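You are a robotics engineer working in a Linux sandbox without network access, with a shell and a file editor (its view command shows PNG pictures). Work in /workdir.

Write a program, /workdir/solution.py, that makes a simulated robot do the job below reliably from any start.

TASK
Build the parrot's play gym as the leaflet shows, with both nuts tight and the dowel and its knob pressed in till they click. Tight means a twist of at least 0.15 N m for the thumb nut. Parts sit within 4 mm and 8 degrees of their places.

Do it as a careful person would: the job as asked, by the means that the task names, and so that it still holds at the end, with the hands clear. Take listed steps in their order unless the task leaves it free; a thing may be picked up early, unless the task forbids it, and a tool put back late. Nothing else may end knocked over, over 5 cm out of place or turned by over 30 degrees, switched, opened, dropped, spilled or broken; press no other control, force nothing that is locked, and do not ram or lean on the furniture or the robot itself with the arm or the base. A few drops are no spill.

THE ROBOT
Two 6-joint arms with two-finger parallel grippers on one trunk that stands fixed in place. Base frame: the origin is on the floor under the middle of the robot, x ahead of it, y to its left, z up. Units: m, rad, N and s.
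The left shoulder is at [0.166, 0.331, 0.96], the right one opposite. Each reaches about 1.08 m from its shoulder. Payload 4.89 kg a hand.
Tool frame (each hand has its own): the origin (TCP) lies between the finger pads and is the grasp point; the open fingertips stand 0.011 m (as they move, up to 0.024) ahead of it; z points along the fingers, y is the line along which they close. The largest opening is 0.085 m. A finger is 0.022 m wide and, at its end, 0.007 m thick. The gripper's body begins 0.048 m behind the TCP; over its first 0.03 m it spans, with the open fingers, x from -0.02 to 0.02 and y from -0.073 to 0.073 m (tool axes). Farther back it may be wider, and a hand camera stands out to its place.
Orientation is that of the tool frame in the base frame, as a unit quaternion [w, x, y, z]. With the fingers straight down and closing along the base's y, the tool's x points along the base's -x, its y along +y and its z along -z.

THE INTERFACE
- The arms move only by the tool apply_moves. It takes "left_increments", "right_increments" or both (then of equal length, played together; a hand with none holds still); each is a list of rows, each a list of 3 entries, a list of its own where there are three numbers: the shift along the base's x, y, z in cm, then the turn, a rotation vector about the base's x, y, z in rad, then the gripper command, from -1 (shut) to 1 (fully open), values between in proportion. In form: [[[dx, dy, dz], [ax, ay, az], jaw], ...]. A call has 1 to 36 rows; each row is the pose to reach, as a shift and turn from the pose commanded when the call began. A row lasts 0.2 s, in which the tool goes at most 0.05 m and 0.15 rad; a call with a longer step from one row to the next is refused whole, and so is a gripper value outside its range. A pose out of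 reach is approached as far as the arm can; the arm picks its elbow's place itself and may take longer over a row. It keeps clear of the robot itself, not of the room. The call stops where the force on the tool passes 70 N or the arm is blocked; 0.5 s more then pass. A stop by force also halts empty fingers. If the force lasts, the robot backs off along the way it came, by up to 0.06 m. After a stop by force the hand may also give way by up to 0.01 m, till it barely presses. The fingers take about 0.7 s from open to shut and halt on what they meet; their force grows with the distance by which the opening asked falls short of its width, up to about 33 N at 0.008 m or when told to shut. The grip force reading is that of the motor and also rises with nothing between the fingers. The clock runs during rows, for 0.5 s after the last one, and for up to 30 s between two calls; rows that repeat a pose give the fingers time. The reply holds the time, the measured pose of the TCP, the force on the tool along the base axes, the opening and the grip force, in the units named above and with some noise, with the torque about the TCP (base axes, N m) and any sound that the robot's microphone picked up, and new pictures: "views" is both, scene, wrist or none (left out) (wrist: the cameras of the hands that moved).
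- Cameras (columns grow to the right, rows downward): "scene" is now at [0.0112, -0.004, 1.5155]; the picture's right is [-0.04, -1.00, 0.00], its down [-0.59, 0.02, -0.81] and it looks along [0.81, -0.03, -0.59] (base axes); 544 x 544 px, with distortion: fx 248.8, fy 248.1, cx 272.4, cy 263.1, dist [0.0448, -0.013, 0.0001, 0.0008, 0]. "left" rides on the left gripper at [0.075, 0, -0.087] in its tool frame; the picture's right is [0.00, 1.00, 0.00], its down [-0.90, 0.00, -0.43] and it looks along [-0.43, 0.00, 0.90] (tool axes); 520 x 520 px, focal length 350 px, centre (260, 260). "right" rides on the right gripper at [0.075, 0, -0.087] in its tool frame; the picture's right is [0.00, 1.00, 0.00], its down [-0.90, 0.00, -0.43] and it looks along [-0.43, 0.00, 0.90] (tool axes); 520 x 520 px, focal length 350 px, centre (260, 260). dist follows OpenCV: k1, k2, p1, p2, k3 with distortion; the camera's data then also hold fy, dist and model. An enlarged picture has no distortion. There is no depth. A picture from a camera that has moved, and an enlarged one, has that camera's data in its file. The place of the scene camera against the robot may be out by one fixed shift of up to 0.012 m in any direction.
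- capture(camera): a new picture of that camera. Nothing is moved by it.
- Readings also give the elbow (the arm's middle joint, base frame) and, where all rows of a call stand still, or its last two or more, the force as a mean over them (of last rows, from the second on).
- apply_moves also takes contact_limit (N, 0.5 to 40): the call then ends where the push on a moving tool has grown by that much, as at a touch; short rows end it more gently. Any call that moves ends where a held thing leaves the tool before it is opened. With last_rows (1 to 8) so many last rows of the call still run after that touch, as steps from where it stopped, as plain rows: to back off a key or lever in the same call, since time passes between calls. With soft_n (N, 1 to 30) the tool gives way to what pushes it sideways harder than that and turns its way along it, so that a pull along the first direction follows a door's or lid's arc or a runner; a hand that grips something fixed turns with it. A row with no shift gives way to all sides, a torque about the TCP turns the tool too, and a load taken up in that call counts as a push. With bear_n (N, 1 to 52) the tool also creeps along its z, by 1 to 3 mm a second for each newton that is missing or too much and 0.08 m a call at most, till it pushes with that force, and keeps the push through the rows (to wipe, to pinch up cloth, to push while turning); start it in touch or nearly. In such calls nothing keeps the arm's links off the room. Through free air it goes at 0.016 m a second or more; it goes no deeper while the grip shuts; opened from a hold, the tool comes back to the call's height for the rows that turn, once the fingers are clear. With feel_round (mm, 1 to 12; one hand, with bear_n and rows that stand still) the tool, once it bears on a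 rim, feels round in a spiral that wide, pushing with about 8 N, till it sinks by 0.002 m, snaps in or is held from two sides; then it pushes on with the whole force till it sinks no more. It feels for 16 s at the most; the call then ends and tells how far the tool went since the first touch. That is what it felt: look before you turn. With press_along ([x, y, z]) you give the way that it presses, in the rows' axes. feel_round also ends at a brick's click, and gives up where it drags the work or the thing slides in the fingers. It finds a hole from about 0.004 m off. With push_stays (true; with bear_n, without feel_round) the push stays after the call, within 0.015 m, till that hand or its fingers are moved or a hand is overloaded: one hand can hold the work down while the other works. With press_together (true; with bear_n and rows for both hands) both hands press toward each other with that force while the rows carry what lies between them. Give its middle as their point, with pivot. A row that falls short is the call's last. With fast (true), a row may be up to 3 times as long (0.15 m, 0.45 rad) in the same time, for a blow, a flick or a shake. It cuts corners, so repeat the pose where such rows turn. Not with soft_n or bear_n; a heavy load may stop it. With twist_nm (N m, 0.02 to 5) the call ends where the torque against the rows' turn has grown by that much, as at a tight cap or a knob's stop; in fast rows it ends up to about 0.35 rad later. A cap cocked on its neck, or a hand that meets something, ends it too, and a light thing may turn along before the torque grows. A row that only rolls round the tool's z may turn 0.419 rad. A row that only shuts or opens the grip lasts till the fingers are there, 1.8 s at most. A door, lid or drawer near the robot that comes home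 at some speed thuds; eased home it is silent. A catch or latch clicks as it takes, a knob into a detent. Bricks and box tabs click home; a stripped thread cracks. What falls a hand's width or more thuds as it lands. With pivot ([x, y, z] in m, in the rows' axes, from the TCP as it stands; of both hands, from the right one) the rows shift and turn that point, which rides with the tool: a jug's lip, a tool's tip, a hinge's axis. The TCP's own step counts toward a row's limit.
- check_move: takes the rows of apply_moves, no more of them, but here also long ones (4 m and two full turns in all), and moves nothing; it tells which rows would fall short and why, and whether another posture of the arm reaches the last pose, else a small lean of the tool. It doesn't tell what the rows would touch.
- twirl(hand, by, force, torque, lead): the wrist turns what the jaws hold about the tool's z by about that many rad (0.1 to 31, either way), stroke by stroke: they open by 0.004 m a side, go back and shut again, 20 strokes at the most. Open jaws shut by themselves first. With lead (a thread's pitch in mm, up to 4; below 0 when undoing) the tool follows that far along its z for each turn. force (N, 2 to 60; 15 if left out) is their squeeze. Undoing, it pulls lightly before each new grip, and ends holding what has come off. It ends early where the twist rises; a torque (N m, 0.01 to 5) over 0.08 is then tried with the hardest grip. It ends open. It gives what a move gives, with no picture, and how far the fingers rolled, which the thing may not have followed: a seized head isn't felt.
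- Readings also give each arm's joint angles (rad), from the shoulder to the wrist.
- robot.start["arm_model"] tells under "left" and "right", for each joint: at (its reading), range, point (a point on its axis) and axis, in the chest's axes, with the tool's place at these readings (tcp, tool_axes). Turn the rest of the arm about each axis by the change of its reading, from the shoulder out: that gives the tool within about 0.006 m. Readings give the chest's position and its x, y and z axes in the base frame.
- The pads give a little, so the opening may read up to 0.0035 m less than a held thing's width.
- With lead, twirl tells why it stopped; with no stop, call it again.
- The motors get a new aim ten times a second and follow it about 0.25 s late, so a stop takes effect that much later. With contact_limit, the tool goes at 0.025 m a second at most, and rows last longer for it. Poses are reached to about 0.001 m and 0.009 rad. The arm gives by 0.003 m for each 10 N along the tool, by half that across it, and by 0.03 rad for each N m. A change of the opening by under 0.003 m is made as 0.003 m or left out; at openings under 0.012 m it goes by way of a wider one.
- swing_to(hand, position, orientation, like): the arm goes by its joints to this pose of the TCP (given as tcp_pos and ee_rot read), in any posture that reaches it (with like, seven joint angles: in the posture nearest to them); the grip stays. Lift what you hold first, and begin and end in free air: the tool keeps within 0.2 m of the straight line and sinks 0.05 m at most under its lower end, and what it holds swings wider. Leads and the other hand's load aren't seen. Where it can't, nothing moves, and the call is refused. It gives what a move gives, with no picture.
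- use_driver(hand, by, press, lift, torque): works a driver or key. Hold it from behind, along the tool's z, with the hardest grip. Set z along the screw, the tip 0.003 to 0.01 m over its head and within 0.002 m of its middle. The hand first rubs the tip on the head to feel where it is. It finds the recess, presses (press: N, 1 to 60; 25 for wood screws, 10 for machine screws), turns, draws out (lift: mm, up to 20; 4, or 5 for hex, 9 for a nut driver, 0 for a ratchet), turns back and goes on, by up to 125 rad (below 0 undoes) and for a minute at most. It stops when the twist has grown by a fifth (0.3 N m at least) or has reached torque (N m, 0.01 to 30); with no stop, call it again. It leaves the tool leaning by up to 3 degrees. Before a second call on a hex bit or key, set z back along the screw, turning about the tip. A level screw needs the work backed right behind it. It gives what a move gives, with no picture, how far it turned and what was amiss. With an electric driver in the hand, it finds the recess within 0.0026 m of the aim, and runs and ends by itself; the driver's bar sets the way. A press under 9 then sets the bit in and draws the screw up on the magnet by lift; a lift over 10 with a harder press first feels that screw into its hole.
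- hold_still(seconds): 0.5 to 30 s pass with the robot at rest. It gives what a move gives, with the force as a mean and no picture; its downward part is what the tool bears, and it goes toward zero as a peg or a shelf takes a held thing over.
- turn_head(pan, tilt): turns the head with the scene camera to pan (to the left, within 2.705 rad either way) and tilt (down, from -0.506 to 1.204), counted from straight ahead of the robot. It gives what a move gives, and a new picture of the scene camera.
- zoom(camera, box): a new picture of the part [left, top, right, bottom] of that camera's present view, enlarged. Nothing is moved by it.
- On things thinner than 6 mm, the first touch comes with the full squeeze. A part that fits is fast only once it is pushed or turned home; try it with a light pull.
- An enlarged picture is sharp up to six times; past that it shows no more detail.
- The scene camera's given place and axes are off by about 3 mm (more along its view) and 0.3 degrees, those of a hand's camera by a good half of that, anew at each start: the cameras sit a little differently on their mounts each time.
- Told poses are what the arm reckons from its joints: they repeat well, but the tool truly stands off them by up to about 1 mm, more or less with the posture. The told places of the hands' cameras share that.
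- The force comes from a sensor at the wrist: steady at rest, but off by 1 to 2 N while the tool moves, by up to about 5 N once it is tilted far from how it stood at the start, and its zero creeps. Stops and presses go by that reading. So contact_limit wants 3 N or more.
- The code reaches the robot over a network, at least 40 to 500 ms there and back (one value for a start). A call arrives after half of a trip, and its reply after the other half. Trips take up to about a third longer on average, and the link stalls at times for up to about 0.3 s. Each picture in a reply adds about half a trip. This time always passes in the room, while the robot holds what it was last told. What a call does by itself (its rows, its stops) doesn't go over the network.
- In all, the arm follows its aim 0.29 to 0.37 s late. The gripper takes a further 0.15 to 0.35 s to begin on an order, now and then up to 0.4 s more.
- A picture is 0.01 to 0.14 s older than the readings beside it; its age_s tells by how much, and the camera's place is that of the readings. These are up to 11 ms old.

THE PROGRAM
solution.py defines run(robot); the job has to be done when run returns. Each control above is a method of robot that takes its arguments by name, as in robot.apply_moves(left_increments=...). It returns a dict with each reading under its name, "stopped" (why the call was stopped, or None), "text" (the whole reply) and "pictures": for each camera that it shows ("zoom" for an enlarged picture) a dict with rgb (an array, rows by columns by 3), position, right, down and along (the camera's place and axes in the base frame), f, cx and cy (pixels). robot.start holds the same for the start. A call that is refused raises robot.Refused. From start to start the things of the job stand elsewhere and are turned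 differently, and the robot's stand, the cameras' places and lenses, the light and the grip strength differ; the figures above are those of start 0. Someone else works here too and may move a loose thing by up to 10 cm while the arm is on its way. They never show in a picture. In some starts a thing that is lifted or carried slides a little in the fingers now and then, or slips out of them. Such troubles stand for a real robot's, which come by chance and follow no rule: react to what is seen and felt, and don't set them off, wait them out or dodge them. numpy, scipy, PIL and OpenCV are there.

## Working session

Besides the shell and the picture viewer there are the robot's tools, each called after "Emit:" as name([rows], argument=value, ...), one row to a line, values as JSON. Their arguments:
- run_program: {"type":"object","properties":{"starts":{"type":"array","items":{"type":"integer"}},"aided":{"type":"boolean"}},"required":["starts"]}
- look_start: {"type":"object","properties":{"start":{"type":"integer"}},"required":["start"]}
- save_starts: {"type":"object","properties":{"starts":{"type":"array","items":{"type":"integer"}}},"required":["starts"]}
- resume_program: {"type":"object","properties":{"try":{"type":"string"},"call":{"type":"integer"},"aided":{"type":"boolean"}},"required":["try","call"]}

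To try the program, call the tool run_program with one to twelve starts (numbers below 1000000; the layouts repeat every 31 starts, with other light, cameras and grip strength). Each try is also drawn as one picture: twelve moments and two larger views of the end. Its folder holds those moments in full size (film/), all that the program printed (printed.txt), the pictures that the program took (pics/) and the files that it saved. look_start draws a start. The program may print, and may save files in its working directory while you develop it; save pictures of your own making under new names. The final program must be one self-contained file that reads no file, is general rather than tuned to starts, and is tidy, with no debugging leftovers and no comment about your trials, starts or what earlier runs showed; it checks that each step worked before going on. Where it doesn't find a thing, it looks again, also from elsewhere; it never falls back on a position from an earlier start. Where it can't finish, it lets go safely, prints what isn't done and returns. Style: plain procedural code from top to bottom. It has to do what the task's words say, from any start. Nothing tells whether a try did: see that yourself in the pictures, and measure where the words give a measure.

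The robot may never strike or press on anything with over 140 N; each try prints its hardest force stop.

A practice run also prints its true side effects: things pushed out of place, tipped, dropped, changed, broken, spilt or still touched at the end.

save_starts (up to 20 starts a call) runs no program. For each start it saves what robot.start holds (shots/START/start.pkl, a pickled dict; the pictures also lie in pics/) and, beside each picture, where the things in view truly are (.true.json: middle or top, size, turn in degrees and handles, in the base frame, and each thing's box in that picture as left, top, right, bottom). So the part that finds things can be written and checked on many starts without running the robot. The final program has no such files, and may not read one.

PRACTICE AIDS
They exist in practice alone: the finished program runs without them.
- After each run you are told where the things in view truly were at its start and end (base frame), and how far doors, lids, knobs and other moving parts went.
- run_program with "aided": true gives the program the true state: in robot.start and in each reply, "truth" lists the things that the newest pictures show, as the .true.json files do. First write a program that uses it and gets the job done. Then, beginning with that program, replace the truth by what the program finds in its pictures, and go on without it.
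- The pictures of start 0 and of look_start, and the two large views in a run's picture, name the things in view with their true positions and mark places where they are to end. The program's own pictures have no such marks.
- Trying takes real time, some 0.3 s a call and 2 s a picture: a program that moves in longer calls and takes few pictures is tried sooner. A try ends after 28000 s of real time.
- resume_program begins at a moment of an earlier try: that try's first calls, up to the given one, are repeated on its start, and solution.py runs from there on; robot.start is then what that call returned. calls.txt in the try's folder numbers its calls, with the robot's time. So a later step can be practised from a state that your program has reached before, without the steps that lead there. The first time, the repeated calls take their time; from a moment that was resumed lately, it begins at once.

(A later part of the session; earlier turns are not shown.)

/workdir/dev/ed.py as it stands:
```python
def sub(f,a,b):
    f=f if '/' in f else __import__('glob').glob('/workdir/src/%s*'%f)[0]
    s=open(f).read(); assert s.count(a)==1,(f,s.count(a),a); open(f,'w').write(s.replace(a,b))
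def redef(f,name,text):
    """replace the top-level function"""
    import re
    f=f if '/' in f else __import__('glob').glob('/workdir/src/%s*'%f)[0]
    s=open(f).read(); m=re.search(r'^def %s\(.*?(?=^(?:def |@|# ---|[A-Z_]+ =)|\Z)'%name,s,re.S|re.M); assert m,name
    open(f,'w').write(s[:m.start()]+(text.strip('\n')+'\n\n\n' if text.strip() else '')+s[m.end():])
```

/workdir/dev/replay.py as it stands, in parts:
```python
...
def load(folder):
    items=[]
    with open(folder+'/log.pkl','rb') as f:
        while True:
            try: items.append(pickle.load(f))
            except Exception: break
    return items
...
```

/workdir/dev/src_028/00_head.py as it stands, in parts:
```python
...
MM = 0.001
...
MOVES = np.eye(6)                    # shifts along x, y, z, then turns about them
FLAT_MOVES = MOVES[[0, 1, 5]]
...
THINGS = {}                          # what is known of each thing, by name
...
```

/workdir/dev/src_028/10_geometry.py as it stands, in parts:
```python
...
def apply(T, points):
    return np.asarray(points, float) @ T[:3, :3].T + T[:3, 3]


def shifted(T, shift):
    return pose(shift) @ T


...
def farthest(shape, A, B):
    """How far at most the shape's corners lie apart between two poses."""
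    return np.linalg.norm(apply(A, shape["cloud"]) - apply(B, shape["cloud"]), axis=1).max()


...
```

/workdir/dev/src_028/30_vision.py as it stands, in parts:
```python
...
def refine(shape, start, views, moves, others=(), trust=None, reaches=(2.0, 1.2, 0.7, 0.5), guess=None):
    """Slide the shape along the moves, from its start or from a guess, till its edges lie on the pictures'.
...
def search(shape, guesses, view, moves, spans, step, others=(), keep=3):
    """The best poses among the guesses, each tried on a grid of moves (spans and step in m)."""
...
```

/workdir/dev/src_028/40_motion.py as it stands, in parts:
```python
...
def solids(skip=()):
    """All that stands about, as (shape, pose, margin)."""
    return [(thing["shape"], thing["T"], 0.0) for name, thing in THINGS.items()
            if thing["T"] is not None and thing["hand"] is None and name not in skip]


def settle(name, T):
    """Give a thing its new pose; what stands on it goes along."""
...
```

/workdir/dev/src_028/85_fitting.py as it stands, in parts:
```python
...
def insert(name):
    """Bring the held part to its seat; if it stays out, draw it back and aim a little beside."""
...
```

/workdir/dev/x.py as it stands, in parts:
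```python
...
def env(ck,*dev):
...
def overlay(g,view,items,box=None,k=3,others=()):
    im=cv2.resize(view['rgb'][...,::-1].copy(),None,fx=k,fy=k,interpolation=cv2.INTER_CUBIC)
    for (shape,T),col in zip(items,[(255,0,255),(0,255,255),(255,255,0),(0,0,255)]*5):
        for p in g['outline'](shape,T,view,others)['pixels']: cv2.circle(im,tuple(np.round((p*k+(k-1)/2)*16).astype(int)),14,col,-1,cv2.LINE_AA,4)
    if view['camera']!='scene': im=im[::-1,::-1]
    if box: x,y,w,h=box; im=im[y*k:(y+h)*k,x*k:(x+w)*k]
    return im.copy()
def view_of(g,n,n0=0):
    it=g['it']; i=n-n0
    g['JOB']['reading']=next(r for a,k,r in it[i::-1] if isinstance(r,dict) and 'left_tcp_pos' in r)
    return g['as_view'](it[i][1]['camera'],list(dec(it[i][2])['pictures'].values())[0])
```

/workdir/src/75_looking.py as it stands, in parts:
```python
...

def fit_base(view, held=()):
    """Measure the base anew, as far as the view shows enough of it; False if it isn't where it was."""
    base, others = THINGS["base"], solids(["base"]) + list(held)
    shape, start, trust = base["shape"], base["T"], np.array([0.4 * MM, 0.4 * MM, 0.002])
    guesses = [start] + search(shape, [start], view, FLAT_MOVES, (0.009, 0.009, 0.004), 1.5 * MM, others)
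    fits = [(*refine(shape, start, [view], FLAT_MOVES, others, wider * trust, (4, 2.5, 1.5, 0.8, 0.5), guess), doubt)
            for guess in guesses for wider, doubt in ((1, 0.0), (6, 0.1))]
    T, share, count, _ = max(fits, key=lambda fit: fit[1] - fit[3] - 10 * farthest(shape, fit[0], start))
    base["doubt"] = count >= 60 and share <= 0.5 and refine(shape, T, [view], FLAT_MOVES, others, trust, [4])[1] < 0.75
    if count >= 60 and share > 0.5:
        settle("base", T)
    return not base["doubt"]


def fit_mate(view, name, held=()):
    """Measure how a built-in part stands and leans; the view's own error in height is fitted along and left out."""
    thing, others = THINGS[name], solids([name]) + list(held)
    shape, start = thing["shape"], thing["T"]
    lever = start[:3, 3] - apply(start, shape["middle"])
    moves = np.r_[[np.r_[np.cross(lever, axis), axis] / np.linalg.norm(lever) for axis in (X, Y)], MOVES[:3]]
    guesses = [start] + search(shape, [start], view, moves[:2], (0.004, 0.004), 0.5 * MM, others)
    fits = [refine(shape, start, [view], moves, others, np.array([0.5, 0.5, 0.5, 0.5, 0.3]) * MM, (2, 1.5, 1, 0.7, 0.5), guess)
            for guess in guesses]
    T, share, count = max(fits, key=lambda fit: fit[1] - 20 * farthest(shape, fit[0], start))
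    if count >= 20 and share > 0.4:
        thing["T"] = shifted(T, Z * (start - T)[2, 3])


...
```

```bash
cd /workdir && cat > dev/t_base3.py <<'E'
"""t_base3.py run... : follow the base through an aided run with the old and new fit_base"""
import sys,os; sys.path.insert(0,'dev')
from x import *
for run in sys.argv[1:]:
    folder='runs/'+run
    cks=sorted(int(os.path.basename(f)[:-4]) for f in glob.glob(folder+'/ck/*.pkl'))
    tr=open(folder+'/trace.txt').read().splitlines()
    at=sorted({int(l[1:].split()[0]) for l in tr if ' in hand ' in l or ' inspect ' in l})
    g=env('%s/ck/%d.pkl'%(folder,cks[0])); it=g['it']; TH=g['THINGS']; fns={}
    for dd in ('dev/src_028','src'):
        h=dict(g); exec(open(dd+'/75_looking.py').read(),h); fns[dd]=h['fit_base']
    ck=None; cnt=0
    for i in at:
        a,k,r=it[i]
        if a not in('capture','zoom') or k['camera']=='scene': continue
        c=max([c for c in cks if c<=i] or cks[:1])
        if c!=ck:
            ck=c; things,job,n=pickle.load(open(f'{folder}/ck/{c}.pkl','rb'))
            for n,t in things.items():
                if t['kind'] in g['shapes'](): t['shape']=g['shapes']()[t['kind']]
            TH.update(things)
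        v=view_of(g,i); B=TH['base']['T']; sh=TH['base']['shape']; cnt+=1
        held=[(g['make_shape']([g['box']((-25,25),(-20,20),(-10,35))]),v['tool'],0.0)]
        fns['src'](v,held); N=TH['base']['T']; g['settle']('base',B); fns['dev/src_028'](v,held); O=TH['base']['T']
        if g['farthest'](sh,N,O)>0.0003:
            t=[t for t in r.get('truth',[]) if 'base' in t['name']]
            err=lambda T: ((g['apply'](T,sh['middle'])[:2]-t[0]['centre'][:2])*1000).round(1) if t else None
            print(run,i,'old',g['_d'](B,O),err(O),'new',g['_d'](B,N),err(N),flush=True)
            cv2.imwrite(f'/tmp/b_{run}_{i}.png',overlay(g,v,[(sh,O),(sh,N)],k=2,others=g['solids'](['base'])+held))
    print(run,cnt,'views',flush=True)
E
(OMP_NUM_THREADS=1 timeout 560 python dev/t_base3.py 026_start41 026_start42 026_start43 026_start45 > /tmp/o1.txt 2>&1 &  OMP_NUM_THREADS=1 timeout 560 python dev/t_base3.py 026_start47 026_start49 026_start35 026_start48 > /tmp/o2.txt 2>&1; wait); cat /tmp/o1.txt /tmp/o2.txt
```

```text
026_start41 479 old d(0.2 0.1 -0.0 | 0.0 0.0 0.0) [0.4 0.6] new d(1.1 -0.0 0.0 | 0.0 0.0 -0.4) [1.3 0.5]
026_start41 58 views
026_start42 41 old d(-0.2 0.4 0.0 | 0.0 0.0 -0.1) [-0.1  0.7] new d(-1.9 0.6 0.0 | 0.0 0.0 -0.4) [-1.7  0.9]
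026_start42 471 old d(0.1 -0.1 0.0 | 0.0 0.0 -0.0) [-0.1  1.4] new d(0.1 -1.3 0.0 | 0.0 0.0 0.0) [-0.1  0.2]
026_start42 615 old d(-1.7 -0.0 0.0 | 0.0 0.0 -0.1) [1. 3.] new d(-2.0 -3.0 0.0 | 0.0 0.0 -0.1) [ 0.8 -0. ]
026_start42 617 old d(0.0 0.0 0.0 | 0.0 0.0 0.0) [1. 3.] new d(-1.4 -3.1 0.0 | 0.0 0.0 0.0) [-0.4 -0.1]
026_start42 625 old d(-1.0 -0.1 0.0 | 0.0 0.0 -0.1) [-0.1  2.9] new d(-1.2 -3.3 0.0 | 0.0 0.0 0.0) [-0.2 -0.3]
026_start42 62 views
026_start43 456 old d(0.7 -0.2 0.0 | 0.0 0.0 0.0) [0.8 1. ] new d(1.0 -0.9 0.0 | 0.0 0.0 -0.2) [1.1 0.3]
026_start43 59 views
026_start45 421 old d(-0.2 0.1 0.0 | 0.0 0.0 -0.0) [-0.8  0.9] new d(-0.9 -0.0 0.0 | 0.0 0.0 -0.0) [-1.6  0.8]
026_start45 58 views
026_start47 381 old d(-0.2 0.3 0.0 | 0.0 0.0 -0.1) [-0.3  1.7] new d(-1.9 0.2 0.0 | 0.0 0.0 -0.5) [-2.   1.5]
026_start47 62 views
026_start49 409 old d(0.5 -0.2 0.0 | 0.0 0.0 -0.2) [-0.3 -0.7] new d(1.2 -0.1 0.0 | 0.0 0.0 0.1) [ 0.3 -0.6]
026_start49 60 views
026_start35 51 old d(0.0 0.0 0.0 | 0.0 0.0 0.0) [-1.5  0.4] new d(0.7 0.9 0.0 | 0.0 0.0 0.6) [-0.8  1.3]
026_start35 53 old d(0.0 0.0 0.0 | 0.0 0.0 0.0) [-1.5  0.4] new d(0.6 0.7 0.0 | 0.0 0.0 0.6) [-0.9  1.1]
026_start35 59 old d(0.2 0.2 0.0 | 0.0 0.0 0.2) [-1.2  0.6] new d(0.0 0.7 0.0 | 0.0 0.0 0.6) [-1.5  1.2]
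026_start35 509 old d(-0.2 -0.5 0.0 | 0.0 0.0 0.0) [-0.8  0.7] new d(-0.1 -1.2 -0.0 | 0.0 0.0 0.0) [-0.7 -0.1]
026_start35 60 views
026_start48 74 old d(0.7 -0.0 0.0 | 0.0 0.0 0.1) [1.2 0.5] new d(1.0 -1.5 0.0 | 0.0 0.0 0.1) [ 1.5 -1. ]
026_start48 76 old d(-0.1 -0.0 0.0 | 0.0 0.0 -0.0) [1.1 0.5] new d(-0.1 -1.1 0.0 | 0.0 0.0 -0.1) [ 1.1 -0.6]
026_start48 80 old d(0.0 0.0 0.0 | 0.0 0.0 0.0) [1.1 0.5] new d(0.6 -1.2 0.0 | 0.0 0.0 -0.3) [ 1.7 -0.8]
026_start48 26 views
```

```bash
cd /workdir && python - <<'E'
import cv2,numpy as np
a=[cv2.imread(f'/tmp/b_026_start{s}.png') for s in ('42_41','47_381')]
cv2.imwrite('dev/a.png',np.hstack(a))
E
```

```text
(no output)
```

View /workdir/dev/a.png

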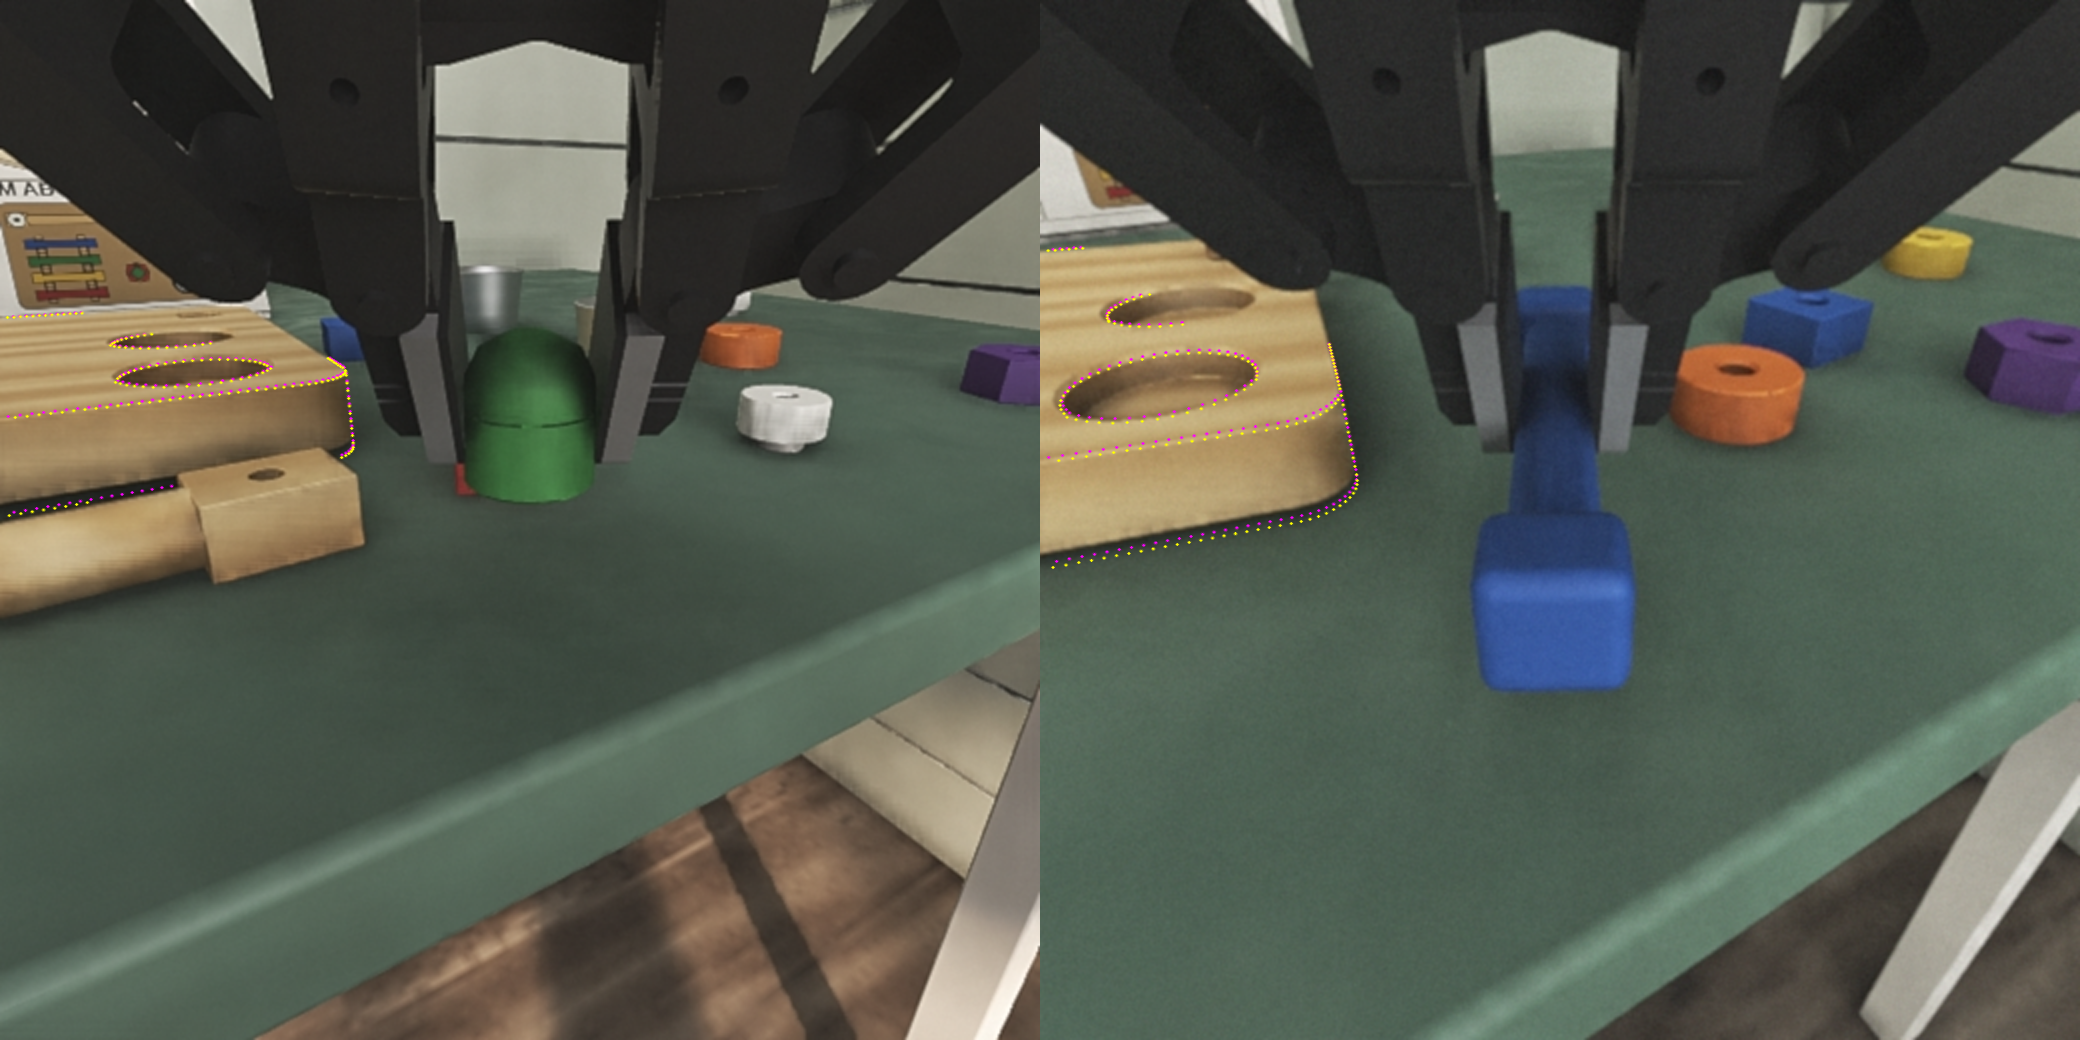

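```bash
cd /workdir && python - <<'E'
import sys; sys.path.insert(0,'dev')
from ed import *
sub('75','''def fit_base(view, held=()):''','''def follow(shape, start, guesses, view, moves, others, trusts, reaches, price):
    """The best fit from any of the guesses: with the start well trusted, or less so if that fits much better."""
    fits = [(refine(shape, start, [view], moves, others, trust, reaches, guess), doubt)
            for guess in [start] + guesses for trust, doubt in zip(trusts, (0.0, 0.1))]
    return max(fits, key=lambda pair: pair[0][1] - pair[1] - price * farthest(shape, pair[0][0], start))[0]


def fit_base(view, held=()):''')
redef('75','fit_base','''
def fit_base(view, held=()):
    """Measure the base anew, as far as the view shows enough of it; False if it isn't where it was."""
    base, others = THINGS["base"], solids(["base"]) + list(held)
    shape, start, trust = base["shape"], base["T"], np.array([0.4 * MM, 0.4 * MM, 0.002])
    guesses = search(shape, [start], view, FLAT_MOVES, (0.009, 0.009, 0.004), 1.5 * MM, others)
    T, share, count = follow(shape, start, guesses, view, FLAT_MOVES, others, (trust, 6 * trust), (4, 2.5, 1.5, 0.8, 0.5), 10)
    base["doubt"] = count >= 60 and share <= 0.5 and refine(shape, T, [view], FLAT_MOVES, others, trust, [4])[1] < 0.75
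    if count >= 60 and share > 0.5:
        settle("base", T)
    return not base["doubt"]
''')
redef('75','fit_mate','''
def fit_mate(view, name, held=()):
    """Measure how a built-in part stands and leans; the view's own error in height is fitted along and left out."""
    thing, others = THINGS[name], solids([name]) + list(held)
    shape, start = thing["shape"], thing["T"]
    lever = start[:3, 3] - apply(start, shape["middle"])
    moves = np.r_[[np.r_[np.cross(lever, axis), axis] / np.linalg.norm(lever) for axis in (X, Y)], MOVES[:3]]
    guesses = search(shape, [start], view, moves[:2], (0.004, 0.004), 0.5 * MM, others)
    trusts = np.array([(0.5, 0.5, 0.5, 0.5, 0.3), (1.5, 1.5, 0.5, 0.5, 0.3)]) * MM
    T, share, count = follow(shape, start, guesses, view, moves, others, trusts, (2, 1.5, 1, 0.7, 0.5), 20)
    if count >= 20 and share > 0.4:
        thing["T"] = shifted(T, Z * (start - T)[2, 3])
''')
E
cat > dev/t_mate2.py <<'E'
"""t_mate2.py run... : fit_mate from leaning starts"""
import sys,os; sys.path.insert(0,'dev')
from x import *
res={}
for run in sys.argv[1:]:
    folder='runs/'+run
    cks=sorted(int(os.path.basename(f)[:-4]) for f in glob.glob(folder+'/ck/*.pkl'))
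    tr=open(folder+'/trace.txt').read().splitlines()
    g=env('%s/ck/%d.pkl'%(folder,cks[0])); it=g['it']; TH=g['THINGS']; fns={}
    for dd in ('dev/src_028','src'):
        h=dict(g); exec(open(dd+'/75_looking.py').read(),h); fns[dd]=h['fit_mate']
    rng=np.random.default_rng(0); part=None; last={}
    for l in tr:
        i=int(l[1:].split()[0])
        if ' plan ' in l: part=next((n for n in g['ORDER'] if 'plan '+n in l),None); stage='STAGE' in l or 'SHIFT' in l
        if ' in hand ' in l and part and TH[part]['mates'] and not stage: last[part]=i
    for part,i in last.items():
        c=max([c for c in cks if c<=i] or cks[:1]); things,job,n=pickle.load(open(f'{folder}/ck/{c}.pkl','rb'))
        for n,t in things.items():
            if t['kind'] in g['shapes'](): t['shape']=g['shapes']()[t['kind']]
        TH.update(things); v=view_of(g,i); TH[part]['T']=None
        held=[(TH[part]['shape'],g['seat_pose'](part,TH[part]['entry']+g['HOVER']),0.002)]
        g['fit_base'](v,held)
        for m in TH[part]['mates']:
            t=TH[m]; B=t['T']; sh=t['shape']; top=np.r_[sh['middle'][:2],sh['high'][2]]
            fns['dev/src_028'](v,m,held); O=t['T']; t['T']=B; fns['src'](v,m,held); N=t['T']
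            if g['farthest'](sh,O,N)>0.0004: print(run,i,part,m,'old',(1000*(g['apply'](O,top)-g['apply'](B,top))).round(1),'new',(1000*(g['apply'](N,top)-g['apply'](B,top))).round(1))
            fns['src'](v,m,held); R=t['T']; ray=g['unit'](g['apply'](R,top)-v['T'][:3,3])
            for size in (2,4,6):
                an=rng.uniform(0,6.28); ax=np.array([np.cos(an),np.sin(an),0])
                if t['kind']=='side': ax=np.array([1.,0,0])*np.sign(ax[0])
                S=g['turned'](R,ax*size/1000/top[2],R[:3,3])
                for dd,f in fns.items():
                    t['T']=S; f(v,m,held); e=g['apply'](t['T'],top)-g['apply'](R,top)
                    res.setdefault((t['kind'],size,dd),[]).append(np.linalg.norm(e)*1000)
            t['T']=R
for k,v in sorted(res.items()): print(k,len(v),np.percentile(v,[50,75,90,100]).round(2))
E
(OMP_NUM_THREADS=1 timeout 560 python dev/t_mate2.py 026_start41 026_start42 026_start43 026_start45 > /tmp/o1.txt 2>&1 &  OMP_NUM_THREADS=1 timeout 560 python dev/t_mate2.py 026_start47 026_start49 026_start35 026_start32 > /tmp/o2.txt 2>&1; wait); cat /tmp/o1.txt /tmp/o2.txt
```

```text
[33 542s]  base True d(0.5 1.0 0.0 | 0.0 0.0 -0.0) ERR(0.3 0.5 0.7 t0)
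[33 901s]  base True d(-0.8 0.5 0.0 | 0.0 0.0 0.1) ERR(0.2 0.4 0.7 t0)
[33 1192s]  base True d(-0.6 -0.8 0.0 | 0.0 0.0 -0.0) ERR(-0.1 0.1 0.7 t0)
[33 1244s]  base True d(0.3 1.0 0.0 | 0.0 0.0 0.1) ERR(-0.1 1.0 0.7 t0)
[33 1295s]  base True d(0.7 -0.3 0.0 | 0.0 0.0 -0.6) ERR(0.8 0.7 0.7 t0)
[50 267s]  base True d(0.0 0.9 0.0 | 0.0 0.0 -0.0) ERR(0.7 1.4 0.4 t0)
[50 308s]  base True d(-0.6 -0.9 0.0 | 0.0 0.0 0.0) ERR(0.1 0.5 0.4 t0)
[50 558s]  base True d(-0.8 -0.5 0.0 | 0.0 0.0 -0.0) ERR(-0.4 -0.3 0.4 t0)
[50 1138s]  base True d(-0.9 -0.0 0.0 | 0.0 0.0 0.0) ERR(-0.2 1.5 0.4 t0)
[50 1193s]  base True d(0.2 -1.0 0.0 | 0.0 0.0 -0.1) ERR(0.1 -0.1 0.4 t0)
[36 1218s]  base True d(-1.4 -0.3 0.0 | 0.0 0.0 0.0) ERR(0.4 0.6 0.6 t0)
026_start43 470 orange wheel dowel old [ 0.2 -1.6 -0. ] new [ 1.2 -2.3 -0. ]
[36 1318s]  base True d(0.6 -0.8 0.0 | 0.0 0.0 -0.0) ERR(1.3 0.1 0.6 t0)
[36 1360s]  base True d(-0.9 -0.0 0.0 | 0.0 0.0 0.0) ERR(0.6 0.4 0.6 t0)
[36 1400s]  base True d(0.8 0.2 0.0 | 0.0 0.0 -0.0) ERR(1.2 0.4 0.6 t0)
[39 270s]  base True d(-0.6 -0.5 0.0 | 0.0 0.0 0.0) ERR(-1.3 -0.8 -0.0 t0)
[39 526s]  base True d(-0.0 1.3 0.0 | 0.0 0.0 0.0) ERR(-1.5 0.1 -0.0 t0)
[39 1121s]  base True d(0.9 -0.2 0.0 | 0.0 0.0 -0.1) ERR(-0.4 -0.7 -0.0 t0)
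[39 1172s]  base True d(-0.8 0.4 0.0 | 0.0 0.0 -0.0) ERR(-0.9 -0.3 -0.0 t0)
('dowel', 2, 'dev/src_028') 24 [1.78 2.   2.   2.06]
('dowel', 2, 'src') 24 [1.72 2.   2.   2.06]
('dowel', 4, 'dev/src_028') 24 [3.47 4.   4.   4.02]
('dowel', 4, 'src') 24 [3.47 4.   4.   4.02]
('dowel', 6, 'dev/src_028') 24 [5.92 6.   6.   6.03]
('dowel', 6, 'src') 24 [5.58 6.   6.   6.03]
('post', 2, 'dev/src_028') 16 [1.66 2.   2.   2.  ]
('post', 2, 'src') 16 [1.66 2.   2.   2.  ]
('post', 4, 'dev/src_028') 16 [3.35 4.   4.   4.  ]
('post', 4, 'src') 16 [3.35 4.   4.   4.  ]
('post', 6, 'dev/src_028') 16 [5.62 6.   6.   6.  ]
('post', 6, 'src') 16 [4.48 6.   6.   6.  ]
('side', 2, 'dev/src_028') 32 [0.78 1.22 1.6  2.  ]
('side', 2, 'src') 32 [0.78 1.22 1.6  2.  ]
('side', 4, 'dev/src_028') 32 [2.47 3.56 4.   4.  ]
('side', 4, 'src') 32 [0.3  2.24 2.73 4.  ]
('side', 6, 'dev/src_028') 32 [6. 6. 6. 6.]
('side', 6, 'src') 32 [0.64 1.84 3.95 4.38]
[33 1143s]  base True d(-0.6 0.6 0.0 | 0.0 0.0 -0.1) ERR(-1.2 1.9 0.1 t0)
[33 1192s]  base True d(1.1 -1.1 0.0 | 0.0 0.0 -0.1) ERR(-0.3 1.1 0.1 t0)
[33 1243s]  base True d(-1.2 -0.0 0.0 | 0.0 0.0 0.0) ERR(-0.9 1.0 0.1 t0)
[33 1325s]  base True d(0.1 -0.2 0.0 | 0.0 0.0 -0.2) ERR(-0.2 1.2 0.1 t0)
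[36 1070s]  base True d(-0.8 0.3 0.0 | 0.0 0.0 0.1) ERR(-1.0 -0.7 -0.1 t0)
[36 1406s]  base True d(0.6 0.3 0.0 | 0.0 0.0 -0.2) ERR(0.0 0.9 -0.1 t0)
[43 482s]  base True d(-0.2 -1.3 0.0 | 0.0 0.0 0.1) ERR(-0.6 0.0 0.2 t0)
[43 1223s]  base True d(0.4 -0.2 0.0 | 0.0 0.0 -0.2) ERR(0.1 0.1 0.2 t0)
[43 1279s]  base True d(-0.7 0.9 0.0 | 0.0 0.0 0.2) ERR(-0.6 1.0 0.2 t0)
[43 1359s]  base True d(-0.6 -0.0 0.0 | 0.0 0.0 0.2) ERR(-0.2 0.2 0.2 t0)
Traceback (most recent call last):
  File "/workdir/dev/t_mate2.py", line 8, in <module>
    tr=open(folder+'/trace.txt').read().splitlines()
       ~~~~^^^^^^^^^^^^^^^^^^^^^
FileNotFoundError: [Errno 2] No such file or directory: 'runs/026_start32/trace.txt'
```

```bash
cd /workdir && cat dev/tr.sh; grep -n "" runs/028_start65/trace.txt | sed -n '/checkpoint left ladder/,$p' | cut -c1-210 | head -75
```

```text
#!/bin/bash
# tr.sh run start [from-pattern] : trace in short
cut -c1-190 runs/$1_start$2/trace.txt | grep -v -e "take True" -e "== checkpoint" -e "sank and bears" | awk -v p="${3:-.}" '$0~p{f=1} f'
42:[121 314s] == checkpoint left ladder side
43:[121 314s] plan left ladder side left c1.0 t10 a-0 undr s0.705 -> t10 a-4 undr s0.633  grip [ 7.  0. 82.] (5s)
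44:[123 326s]  sight left ladder side True d(-1.6 -0.1 0.0 | 0.0 0.0 0.1) ERR(0.9 -0.3 -0.4 t0)
45:[127 335s]  take True F[ 0.5  0.4 -1.3] T[-0.08  0.07 -0.02] o12.0
46:[128 339s] DROP left ladder side row 8 of 12 (805 228 858 y-4 l0)
47:[129 341s]   text: heard: thud
48:[129 341s] MISHAP in play the left ladder side has slipped out of the fingers
49:[129 341s] == checkpoint stock
50:[133 345s]  has moved yellow rung ERR(294.5 313.9 740.1 t90)
51:[135 359s]  confirm scene ['(691 223 746 y-13 l90)', '(707 221 746 y77 l90)'] -> (684 216 759 y-21 l93) 0.89 all ['0.47', '0.89', '0.89', '0.89', '0.89'] own 296
52:[135 359s]  locate left ladder side True (684 216 759 y-21 l93) None ERR(0.9 0.6 -0.0 t94)
53:[169 471s]  locate yellow rung False None None 
54:[169 471s]  stock
55:[169 471s] plan left ladder side left c9.2 t35 a50 over s0.561 -> t60 a-30 undr s0.471 STAGE(775.0 175.0 776.6 y60.0 l0.0) grip [ 48.  24. 111.] (3s)
56:[172 486s]  sight left ladder side True d(-0.8 -0.8 0.0 | -0.0 -0.0 0.3) ERR(0.3 -0.3 -0.0 t94)
57:[176 494s]  take True F[ 2.  -1.  -1.1] T[0.07 0.22 0.16] o31.9
58:[178 501s]  in hand 0.60 0.81 d(0.3 -0.1 -1.3 | -0.1 0.0 -0.0) ERR(1.0 -0.5 -0.0 t1)
59:[180 504s]  in hand 0.88 0.80 d(-0.0 -0.1 -0.1 | -0.0 0.1 -0.0) ERR(0.7 -0.5 0.4 t1)
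60:[181 507s]  lower short 0.8 dF [0.  0.  0.7] stopped
61:[183 510s] plan left ladder side left c0.9 t10 a60 undr s0.653 -> t10 a-4 undr s0.640  grip [14.  0. 83.] (0s)
62:[185 515s]  sight left ladder side True d(-1.5 0.2 0.0 | 0.0 0.0 0.2) ERR(0.5 0.2 -0.4 t0)
63:[189 524s]  take True F[ 0.5 -0.8 -0.6] T[0.11 0.07 0.05] o12.0
64:[191 527s]  in hand 0.84 0.76 d(0.8 -0.5 0.0 | -0.0 0.0 0.0) ERR(0.3 0.2 -0.0 t0)
65:[193 530s]  in hand 0.94 0.87 d(-0.2 0.1 0.0 | 0.0 0.0 -0.0) ERR(0.8 0.2 -0.5 t0)
66:[194 534s]  lower short 12.1 dF [-0.2  0.   0.9] stopped
67:[195 536s]  bear 10 {} d(0.6 -0.3 -0.6 | 0.0 0.0 0.0) F[ 2.6 -0.1  9.6] T[ 0.03  0.35 -0.01] o12.0 short 11.5
68:[196 548s]   text: the left tool went since the first touch: [-0.0017, -0.0005, -0.0075]
69:[196 548s]   STOP stopped in row 7 (left hand): it sank and bears again, or is held from two sides; the commanded pose is now the measured one
70:[196 548s]  bear 12 {'feel_round': 4} d(-1.4 0.1 -7.6 | -0.0 -0.9 1.0) F[0.  0.2 2.1] T[-0.08  0.14  0.  ] o12.0 short 3.6
71:[200 552s]  inspect left ladder side True 0.81 (rival 0.78) d(-1.4 -0.6 2.3 | -0.1 1.3 0.8) ERR(3.4 -0.0 -7.4 t8)
72:[200 552s] == checkpoint stock
73:[204 557s]  stock
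74:[204 557s] == checkpoint right ladder side
75:[204 557s] plan right ladder side left c1.1 t20 a-0 undr s0.634 -> t20 a-4 undr s0.580  grip [-22.  -0.  59.] (1s)
76:[206 564s]  sight right ladder side True d(0.9 -0.2 0.0 | 0.0 0.0 0.0) ERR(1.5 -0.5 -0.4 t0)
77:[210 574s]  take True F[ 1.3 -0.3 -0.1] T[0.01 0.25 0.  ] o12.0
78:[211 578s] DROP right ladder side row 6 of 17 (646 310 921 y-1 l0)
79:[212 580s] MISHAP in play the right ladder side has slipped out of the fingers
80:[212 580s] == checkpoint stock
81:[216 583s]  has moved red rung ERR(1.9 0.6 0.1 t0)
82:[218 604s]  confirm scene ['(727 428 746 y-27 l90)', '(727 428 746 y154 l90)'] -> (717 430 762 y-19 l77) 0.79 all ['0.79', '0.79', '0.79', '0.79'] own 408
83:[218 604s]  locate right ladder side True (717 430 762 y-19 l77) None ERR(0.3 -0.4 0.8 t76)
84:[220 615s]  confirm scene ['(795 423 749 y1 l0)', '(804 422 749 y172 l0)'] -> (794 422 749 y1 l0) 1.00 all ['1.00', '0.55', '0.93', '0.93', '0.93', '0.93'] own 166
85:[220 615s]  locate red rung True (794 422 749 y1 l0) None ERR(0.3 0.1 0.1 t0)
86:[220 615s]  stock
87:[220 615s] plan right ladder side left c6.5 t27 a-109 over s0.670 -> t50 a-0 undr s0.551 STAGE(775.0 100.0 776.6 y-90.0 l0.0) grip [ 48. -16. 118.] (1s)
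88:[222 624s]  sight right ladder side True d(-0.2 0.3 0.0 | 0.0 -0.0 -0.0) ERR(0.1 -0.1 0.8 t76)
89:[226 633s]  take True F[-0.1  0.6  0.2] T[ 0.04 -0.08  0.05] o31.9
90:[228 640s]  in hand 0.74 0.49 d(1.5 -0.8 -0.0 | 0.0 -0.0 0.0) ERR(0.6 0.2 0.1 t0)
91:[230 643s]  in hand 0.76 0.62 d(-0.1 -0.0 0.0 | 0.0 -0.0 0.0) ERR(0.4 -0.6 0.3 t0)
92:[231 647s]  lower short 1.0 dF [0.6 0.3 0.7] stopped
93:[233 650s] plan right ladder side left c0.9 t10 a-90 undr s0.674 -> t10 a-4 undr s0.656  grip [14.  0. 83.] (0s)
94:[235 655s]  sight right ladder side True d(-0.9 0.2 0.0 | 0.0 0.0 0.2) ERR(0.1 -0.8 -0.4 t0)
95:[239 664s]  take True F[ 0.3 -0.5 -0.5] T[0.08 0.03 0.01] o12.0
96:[241 667s]  in hand 0.84 0.77 d(0.4 0.5 -0.0 | 0.0 -0.0 -0.0) ERR(1.6 -0.0 -0.8 t0)
97:[243 670s]  in hand 0.90 0.82 d(-0.0 0.1 0.0 | 0.0 -0.0 -0.0) ERR(1.0 -0.1 0.0 t0)
98:[244 674s]  lower short 11.4 dF [ 0.5 -0.4  1. ] stopped
99:[245 676s]  bear 10 {} d(0.7 -0.5 -1.0 | 0.3 -0.1 0.0) F[ 4.3 -0.6  8.5] T[-0.01  0.22  0.04] o12.0 short 10.4
100:[246 681s]   text: the left tool went since the first touch: [0.0008, 0.0006, -0.0115]
101:[246 681s]   STOP stopped in row 7 (left hand): it sank and bears again, or is held from two sides; the commanded pose is now the measured one
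102:[246 681s]  bear 12 {'feel_round': 4} d(0.7 0.2 -11.6 | -0.0 -0.8 1.5) F[ 1.6 -0.5  1.6] T[0.   0.09 0.02] o12.0 short -1.4
103:[249 685s]  base True d(2.4 -0.7 0.0 | 0.0 0.0 0.5) ERR(0.4 -0.3 0.1 t0)
104:[249 685s]  inspect right ladder side True 0.91 (rival 0.78) d(-0.1 -0.1 -0.9 | -0.2 0.3 0.5) ERR(0.9 -0.7 0.6 t0)
105:[249 685s] == checkpoint stock
106:[253 690s]  stock
107:[253 690s] == checkpoint stock
108:[256 690s]  stock
109:[256 690s] == checkpoint stock
110:[259 690s]  stock
111:[259 690s] == checkpoint stock
112:[262 690s]  stock
113:[262 690s] == checkpoint stock
114:[265 690s]  stock
115:[265 690s] == checkpoint dowel
116:[265 690s] plan dowel left c2.4 t30 a-0 undr s0.618 -> t30 a-18 undr s0.570  grip [-9.  3. 39.] (3s)
```

```bash
cd /workdir && cat src/00_head.py src/20_parts.py src/25_kit.py
```

```text
"""Builds the parrot's play gym as its leaflet shows.

Every part has a shape model that is fitted to the edges in the pictures: to find it, to see how it
sits in the fingers, and to check it once it is built in. Grips and routes are chosen by reach and
by clearance from everything that has been seen.
"""
import functools
import itertools

import cv2
import numpy as np
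from scipy.spatial import ConvexHull
from scipy.spatial.transform import Rotation

MM = 0.001
FULL_OPENING = 0.085
FINGER_GAP = 0.009                   # how much wider than a part the fingers open for it
LEAST_ROOM, AMPLE_ROOM = 0.0012, 0.007
HOVER = 0.008                        # how far a part hovers over its first touch while it is lined up
LIFT_OFF = 0.02
SLIDE = 0.02                         # how far a part may have slid down in the fingers unnoticed
SMALL = 0.05                         # how far a small part reaches from its middle at the most
AWKWARD = 6.0                        # the cost of a grip from which laying the part down first may pay
NUT_TWIST = 0.25                     # N m, well over the 0.15 that counts as tight
HANDS = ("left", "right")
CAMERAS = HANDS + ("scene",)
BOARDS = ("base", "rack")
MAX_STRETCH = 0.806                  # shoulder to wrist; the arm is straight at 0.817
LINK_RADIUS = 0.055
EASY_REACH, LONG_REACH = 0.92, 0.965   # from a shoulder to the farther post
TABLE_GUESS = 0.74                   # the table's height until the hands' cameras have measured it
FOUND = 0.45                         # the likeness from which a thing counts as seen
SURE = 0.65                          # the likeness from which one picture is enough
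X, Y, Z = np.eye(3)
MOVES = np.eye(6)                    # shifts along x, y, z, then turns about them
FLAT_MOVES = MOVES[[0, 1, 5]]

JOB = {}                             # the robot, its newest readings and its calibration
THINGS = {}                          # what is known of each thing, by name


class Mishap(Exception):
    """A step went wrong in a way that looking and trying again may mend."""


# ---------------------------------------------------------------- the kit and the hand (mm)
# A part's frame has z up as it is built in, x towards the back of the gym and y to its left.

POST_HOLES = [(68, 135), (68, -135)]
LADDER_SLOTS = [(-27, 108), (-27, 42)]
STRIP = 0.0535                       # the width (m) of the wood between the two slots
DOWEL_HOLE = (-40, -38)
CUP_HOLES = [(6, -118), (-62, -118)]
CUP_DEPTH = 9
BASE_TOP = 25
NOTCHES = [(-48 + 32 * k, 27 + 26 * k) for k in range(4)]
RACK_PLACES = {"right post": (-35, 68), "left post": (40, 68), "right ladder side": (0, 12),
               "left ladder side": (0, -42), "dowel": (0, -84)}
RACK_TOP = 21


def base_shape():
    arc = np.radians(np.arange(0, 91, 15))
    rim = [(sx * (84 + 16 * np.cos(a)), sy * (144 + 16 * np.sin(a))) for sx in (1, -1) for sy in (1, -1) for a in arc]
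    holes = ([oblong(x, y, 8.15, 8.15) for x, y in POST_HOLES] + [oblong(x, y, 40.25, 6.25) for x, y in LADDER_SLOTS]
             + [circle(*DOWEL_HOLE, 5.15)] + [circle(x, y, 22.5, 48) for x, y in CUP_HOLES])
    return make_shape([slab(rim, (0, BASE_TOP), [0, 1, 2])],
                      [row for hole in holes for row in mouth(hole, BASE_TOP, 1.4)], mesh=8)


def side_shape():
    pieces = [box((-40, 40), (-6, 6), (-12, 0))]
    for x, z in NOTCHES:
        pieces.append(box((x - 16, x + 16), (-6, 6), (0, z)))
        for s in (1, -1):
            tooth = [(x + s * a, z + b) for a, b in ((16, 0), (7.4, 0), (7.4, 11), (9.4, 13), (16, 13))]
            pieces.append(slab(tooth, (-6, 6), [0, 2, 1]))
    return make_shape(pieces)


def bored(piece, height):
    ring = circle(0, 0, 5.5)
    return make_shape([piece], mouth(ring, height, 1.3) + mouth(ring, 0, 1.3, -1), spacing=2)


@functools.lru_cache(maxsize=None)
def shapes():
    ends = (1, -1)
    bolt_holes = [row for s in ends for z, up in ((18, 1), (0, -1))
                  for row in mouth(circle(0, 135 * s, 3.8, 16), z, 0.05, up)]
    return {
        "base": base_shape(),
        "rack": make_shape([box((-75, 75), (-100, 100), (0, RACK_TOP))], mesh=8),
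        "post": make_shape([rounded((-11, 11), (-11, 11), (0, 150), 1.8), box((-8, 8), (-8, 8), (-16, 0)),
                            lathe([(2.9, 150), (2.9, 175), (1.9, 176)], 16)]),
        "perch": make_shape([rod_y(9, (-118, 118)) + [0, 0, 9]]
                            + [box((-12, 12), (118 * s, 152 * s), (0, 18)) for s in ends], bolt_holes),
        "nut": make_shape([lathe([(8, 0), (8, 5)]), lathe([(14, 5), (13.7, 16.8)])],
                          mouth(circle(0, 0, 3.3, 16), 17, 1.3) + mouth(circle(0, 0, 3.3, 16), 0, 1.3, -1), 1.7),
        "side": side_shape(),
        "rung": make_shape([rod_y(7, (-40.5, 40.5))]
                           + [rounded((-9.5, 9.5), sorted((40.5 * s, 56.5 * s)), (-9.5, 9.5), 3) for s in ends],
                           spacing=1.7),
        "dowel": make_shape([lathe([(11, 1), (11, 6.5)]), lathe([(5, 6.5), (5, 117), (3, 119)], 24),
                             lathe([(3.5, -15), (5, -13.5), (5, 1)], 24)],
                            mouth(circle(0, 0, 3)[::-1], 119, 0) + mouth(circle(0, 0, 5)[::-1], 117, 0)),
        "block": bored(box((-15.9, 15.9), (-15.9, 15.9), (0, 18)), 18),
        "hexagon": bored(lathe([(19.8, 0), (19.8, 18)], 6)[:, [1, 0, 2]], 18),
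        "wheel": bored(lathe([(18.2, 0), (19, 0.8), (19, 15.2), (18.2, 16)], 48), 16),
        "knob": make_shape([lathe([(12, 0), (12, 18), (9, 24), (4, 26)])], mouth(circle(0, 0, 5), 0, 1.3, -1), 2),
        "cup": make_shape([lathe([(21.4, 0), (21.9, 0.5), (21.9, 12)], 48), lathe([(21.9, 12), (25, 36)], 48)]),
    }


def reach_of_tips(opening):
    """How far (m) the fingertips stand ahead of the TCP at this opening."""
    return np.sqrt(0.0575 ** 2 - (0.037 - (FULL_OPENING - opening) / 2) ** 2) - 0.033


@functools.lru_cache(maxsize=None)
def hand_shapes(opening_mm, with_camera=True):
    """The two pads, and the rest of the hand with its camera, in the tool frame."""
    y, z = opening_mm / 2, reach_of_tips(opening_mm * MM) / MM
    pads, body = [], []
    for s in (1, -1):
        pads.append(box((-11, 11), (s * y, s * (y + 7)), (z - 37.5, z)))
        body.append(box((-9, 9), (s * (y + 7), s * (y + 13.5)), (z - 40, z - 6)))
        elbow = (60 + 0.17 * opening_mm, -66 - 0.22 * opening_mm)
        lower = slab([(y + 1, z - 38), (y + 14, z - 38), (y + 30, z - 42), (y + 34, z - 50)], (-14, 14), [2, 0, 1])
        upper = slab([(min(y + 1, 7), -78), (y + 1, z - 50), (36, -92), elbow, (elbow[0] - 8, elbow[1] - 8),
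                      (y + 34, z - 50)], (-19.5, 19.5), [2, 0, 1])
        body.append(np.vstack([lower, upper]) * [1, s, 1])
    camera = apply(spin([0, 1, 0], -25.5), box((-14, 14), (-16, 16), (-12, 12))) + [80, 0, -98]
    body += [slab([(-20, -47), (20, -47), (-41, -82), (41, -82), (-37, -101), (37, -101)], (-13, 13), [2, 0, 1]),
             lathe([(38, -100), (38, -150)], 12), box((-55, -30), (-20, 20), (-118, -83)), camera,
             slab([(36, -114), (36, -126), (72, -111), (68, -100)], (-7, 7), [0, 2, 1])]
    return make_shape(pads, spacing=50, mesh=5), make_shape(body if with_camera else body[:-2], spacing=50, mesh=10)


def kind(turns, pinches=(), lying=(), area=600, tinted=0.7, flip=None):
    """What a kind of part has besides its shape.

    turns: how many turns about z leave it the same; flip: the height (mm) about which it can be turned over as well;
    pinches: (point, closing axis, width, extra cost); lying: the ways it can rest other than upright, each with the
    turn that repeats it; area: what it covers from above (mm2); tinted: the share of it that shows its colour."""
    return dict(turns=np.array([spin(Z, 360 * k / turns) for k in range(turns)]), pinches=pinches,
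                flips=[np.eye(4)] + ([] if flip is None else [pose(2 * flip * MM * Z) @ spin(X, 180)]),
                rests=[(np.eye(4), 0 if turns == ROUND else 360 / turns), *lying], area=area, tinted=tinted)


def bar_pinches(places, rolls, z, width):
    return [((0, y, z), np.array([np.cos(roll), 0, s * np.sin(roll)]), width, abs(y) / 80 + roll)
            for y in places for roll in np.radians(rolls) for s in ((1, -1) if roll else (1,))]


def pinches_at(heights, closing, width):
    """Pinches across a small part: the first is the best, the others are for when it has fallen awkwardly."""
    return [((0, 0, z), closing, width, 1.5 * (z != heights[0])) for z in heights]


ROUND = 24
ON_SIDE, ON_EDGE, UPSIDE_DOWN = (spin(Y, 90), 360), (spin(Y, 90), 180), (spin(X, 180), 0)
KINDS = {
    "base": kind(1, area=64000),
    "rack": kind(1, area=30000),
    "post": kind(4, [((0, 0, z), Y, 22, z / 300 + 2 * (z < 50)) for z in (12, 35, 60, 80, 100, 120, 138)]
                 + [((0, 0, -9), Y, 16, 4)], [ON_SIDE], 3000),
    "perch": kind(2, bar_pinches((0, -60, 60), (0, 7, 13, 22, 32, 73), 9, 18), [ON_EDGE], 5500, flip=9),
    "nut": kind(ROUND, pinches_at((10, 5, 15), Y, 28), [UPSIDE_DOWN, ON_SIDE], tinted=0.4),
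    "side": kind(1, [((x, 0, z), s * Y, 12, abs(x) / 100) for s in (1, -1)
                     for x, z in ((48, 95), (16, 70), (0, 45), (-16, 43), (32, 80))]
                 + [((48, y, 107), s * X, 32, 3) for s in (1, -1) for y in (3, -3)]
                 + [((-56, y, 20), s * Z, 40, 5) for s in (1, -1) for y in (3, -3)],
                 [(spin(X, 90), 360), (spin(X, -90), 360)], 1500),
    "rung": kind(2, bar_pinches((0,), (0, 7, 13, 22), 0, 14) + [((0, y, 0), X, 19, 4) for y in (49, -49)], area=1800),
    "dowel": kind(ROUND, [((0, 0, z), Y, 10, z / 25) for z in (15, 22, 35, 55, 80, 105)]
                  + [((0, 0, 3.7), Y, 22, 5)], [(spin(Y, 93), 360)], 900),
    "block": kind(4, pinches_at((9, 15), Y, 31.8) + [((0, 0, 9), unit(X + Y), 43.6, 4)], [ON_EDGE], 1000, flip=9),
    "hexagon": kind(6, pinches_at((9, 15), X, 34.3) + [((0, 0, 9), Y, 39.6, 3)], [ON_EDGE], 1000, flip=9),
    "wheel": kind(ROUND, pinches_at((9, 15), Y, 38), [ON_EDGE], 1000, flip=8),
    "knob": kind(ROUND, pinches_at((9, 16), Y, 24), [ON_SIDE], 450),
    "cup": kind(ROUND, [((0, 0, 35), Y, 49.8, 0), ((0, 0, 6), Y, 43.8, 2)], [UPSIDE_DOWN, (spin(Y, 85), 360)], 1900, 0.25),
}
STOPS = {"nut": 5.5, "dowel": 8, "knob": 1.5}    # how far over its seat a part stops before it is turned or pressed


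def leaflet_steps():
    """The parts in the leaflet's order.

    Each has a name, kind, colour, seat over the base's top (mm), the parts that it goes onto,
    and how far (mm) it slides from the first touch to its seat."""
    posts, sides = ("left post", "right post"), ("left ladder side", "right ladder side")
    slot_x, slot_y = np.mean(LADDER_SLOTS, 0)
    stack = (("blue", "block", 6.5), ("orange", "wheel", 24.5), ("purple", "hexagon", 40.5), ("yellow", "wheel", 58.5),
             ("red", "block", 74.5), ("green", "knob", 105))
    return [
        *[(name, "post", "wood", (*hole, 0), (), 16) for name, hole in zip(posts[::-1], POST_HOLES[::-1])],
        ("perch", "perch", "wood", (POST_HOLES[0][0], 0, 150), posts, 26),
        *[(f"{side} nut", "nut", "white", (*hole, 168), (post,), 8) for side, hole, post in zip(HANDS, POST_HOLES, posts)],
        *[(name, "side", "wood", (*slot, 0), (), 12) for name, slot in zip(sides[::-1], LADDER_SLOTS[::-1])],
        *[(f"{colour} rung", "rung", colour, (slot_x + x, slot_y, z + 7), sides, 20)
          for colour, (x, z) in zip(("red", "yellow", "green", "blue"), NOTCHES)],
        ("dowel", "dowel", "wood", (*DOWEL_HOLE, 0), (), 15),
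        *[(f"{colour} {piece}", piece, colour, (*DOWEL_HOLE, z), ("dowel",), 119 - z) for colour, piece, z in stack],
        *[(f"{row} cup", "cup", "steel", (*hole, -CUP_DEPTH), (), CUP_DEPTH)
          for row, hole in zip(("back", "front"), CUP_HOLES)],
    ]


ORDER = [step[0] for step in leaflet_steps()]
```

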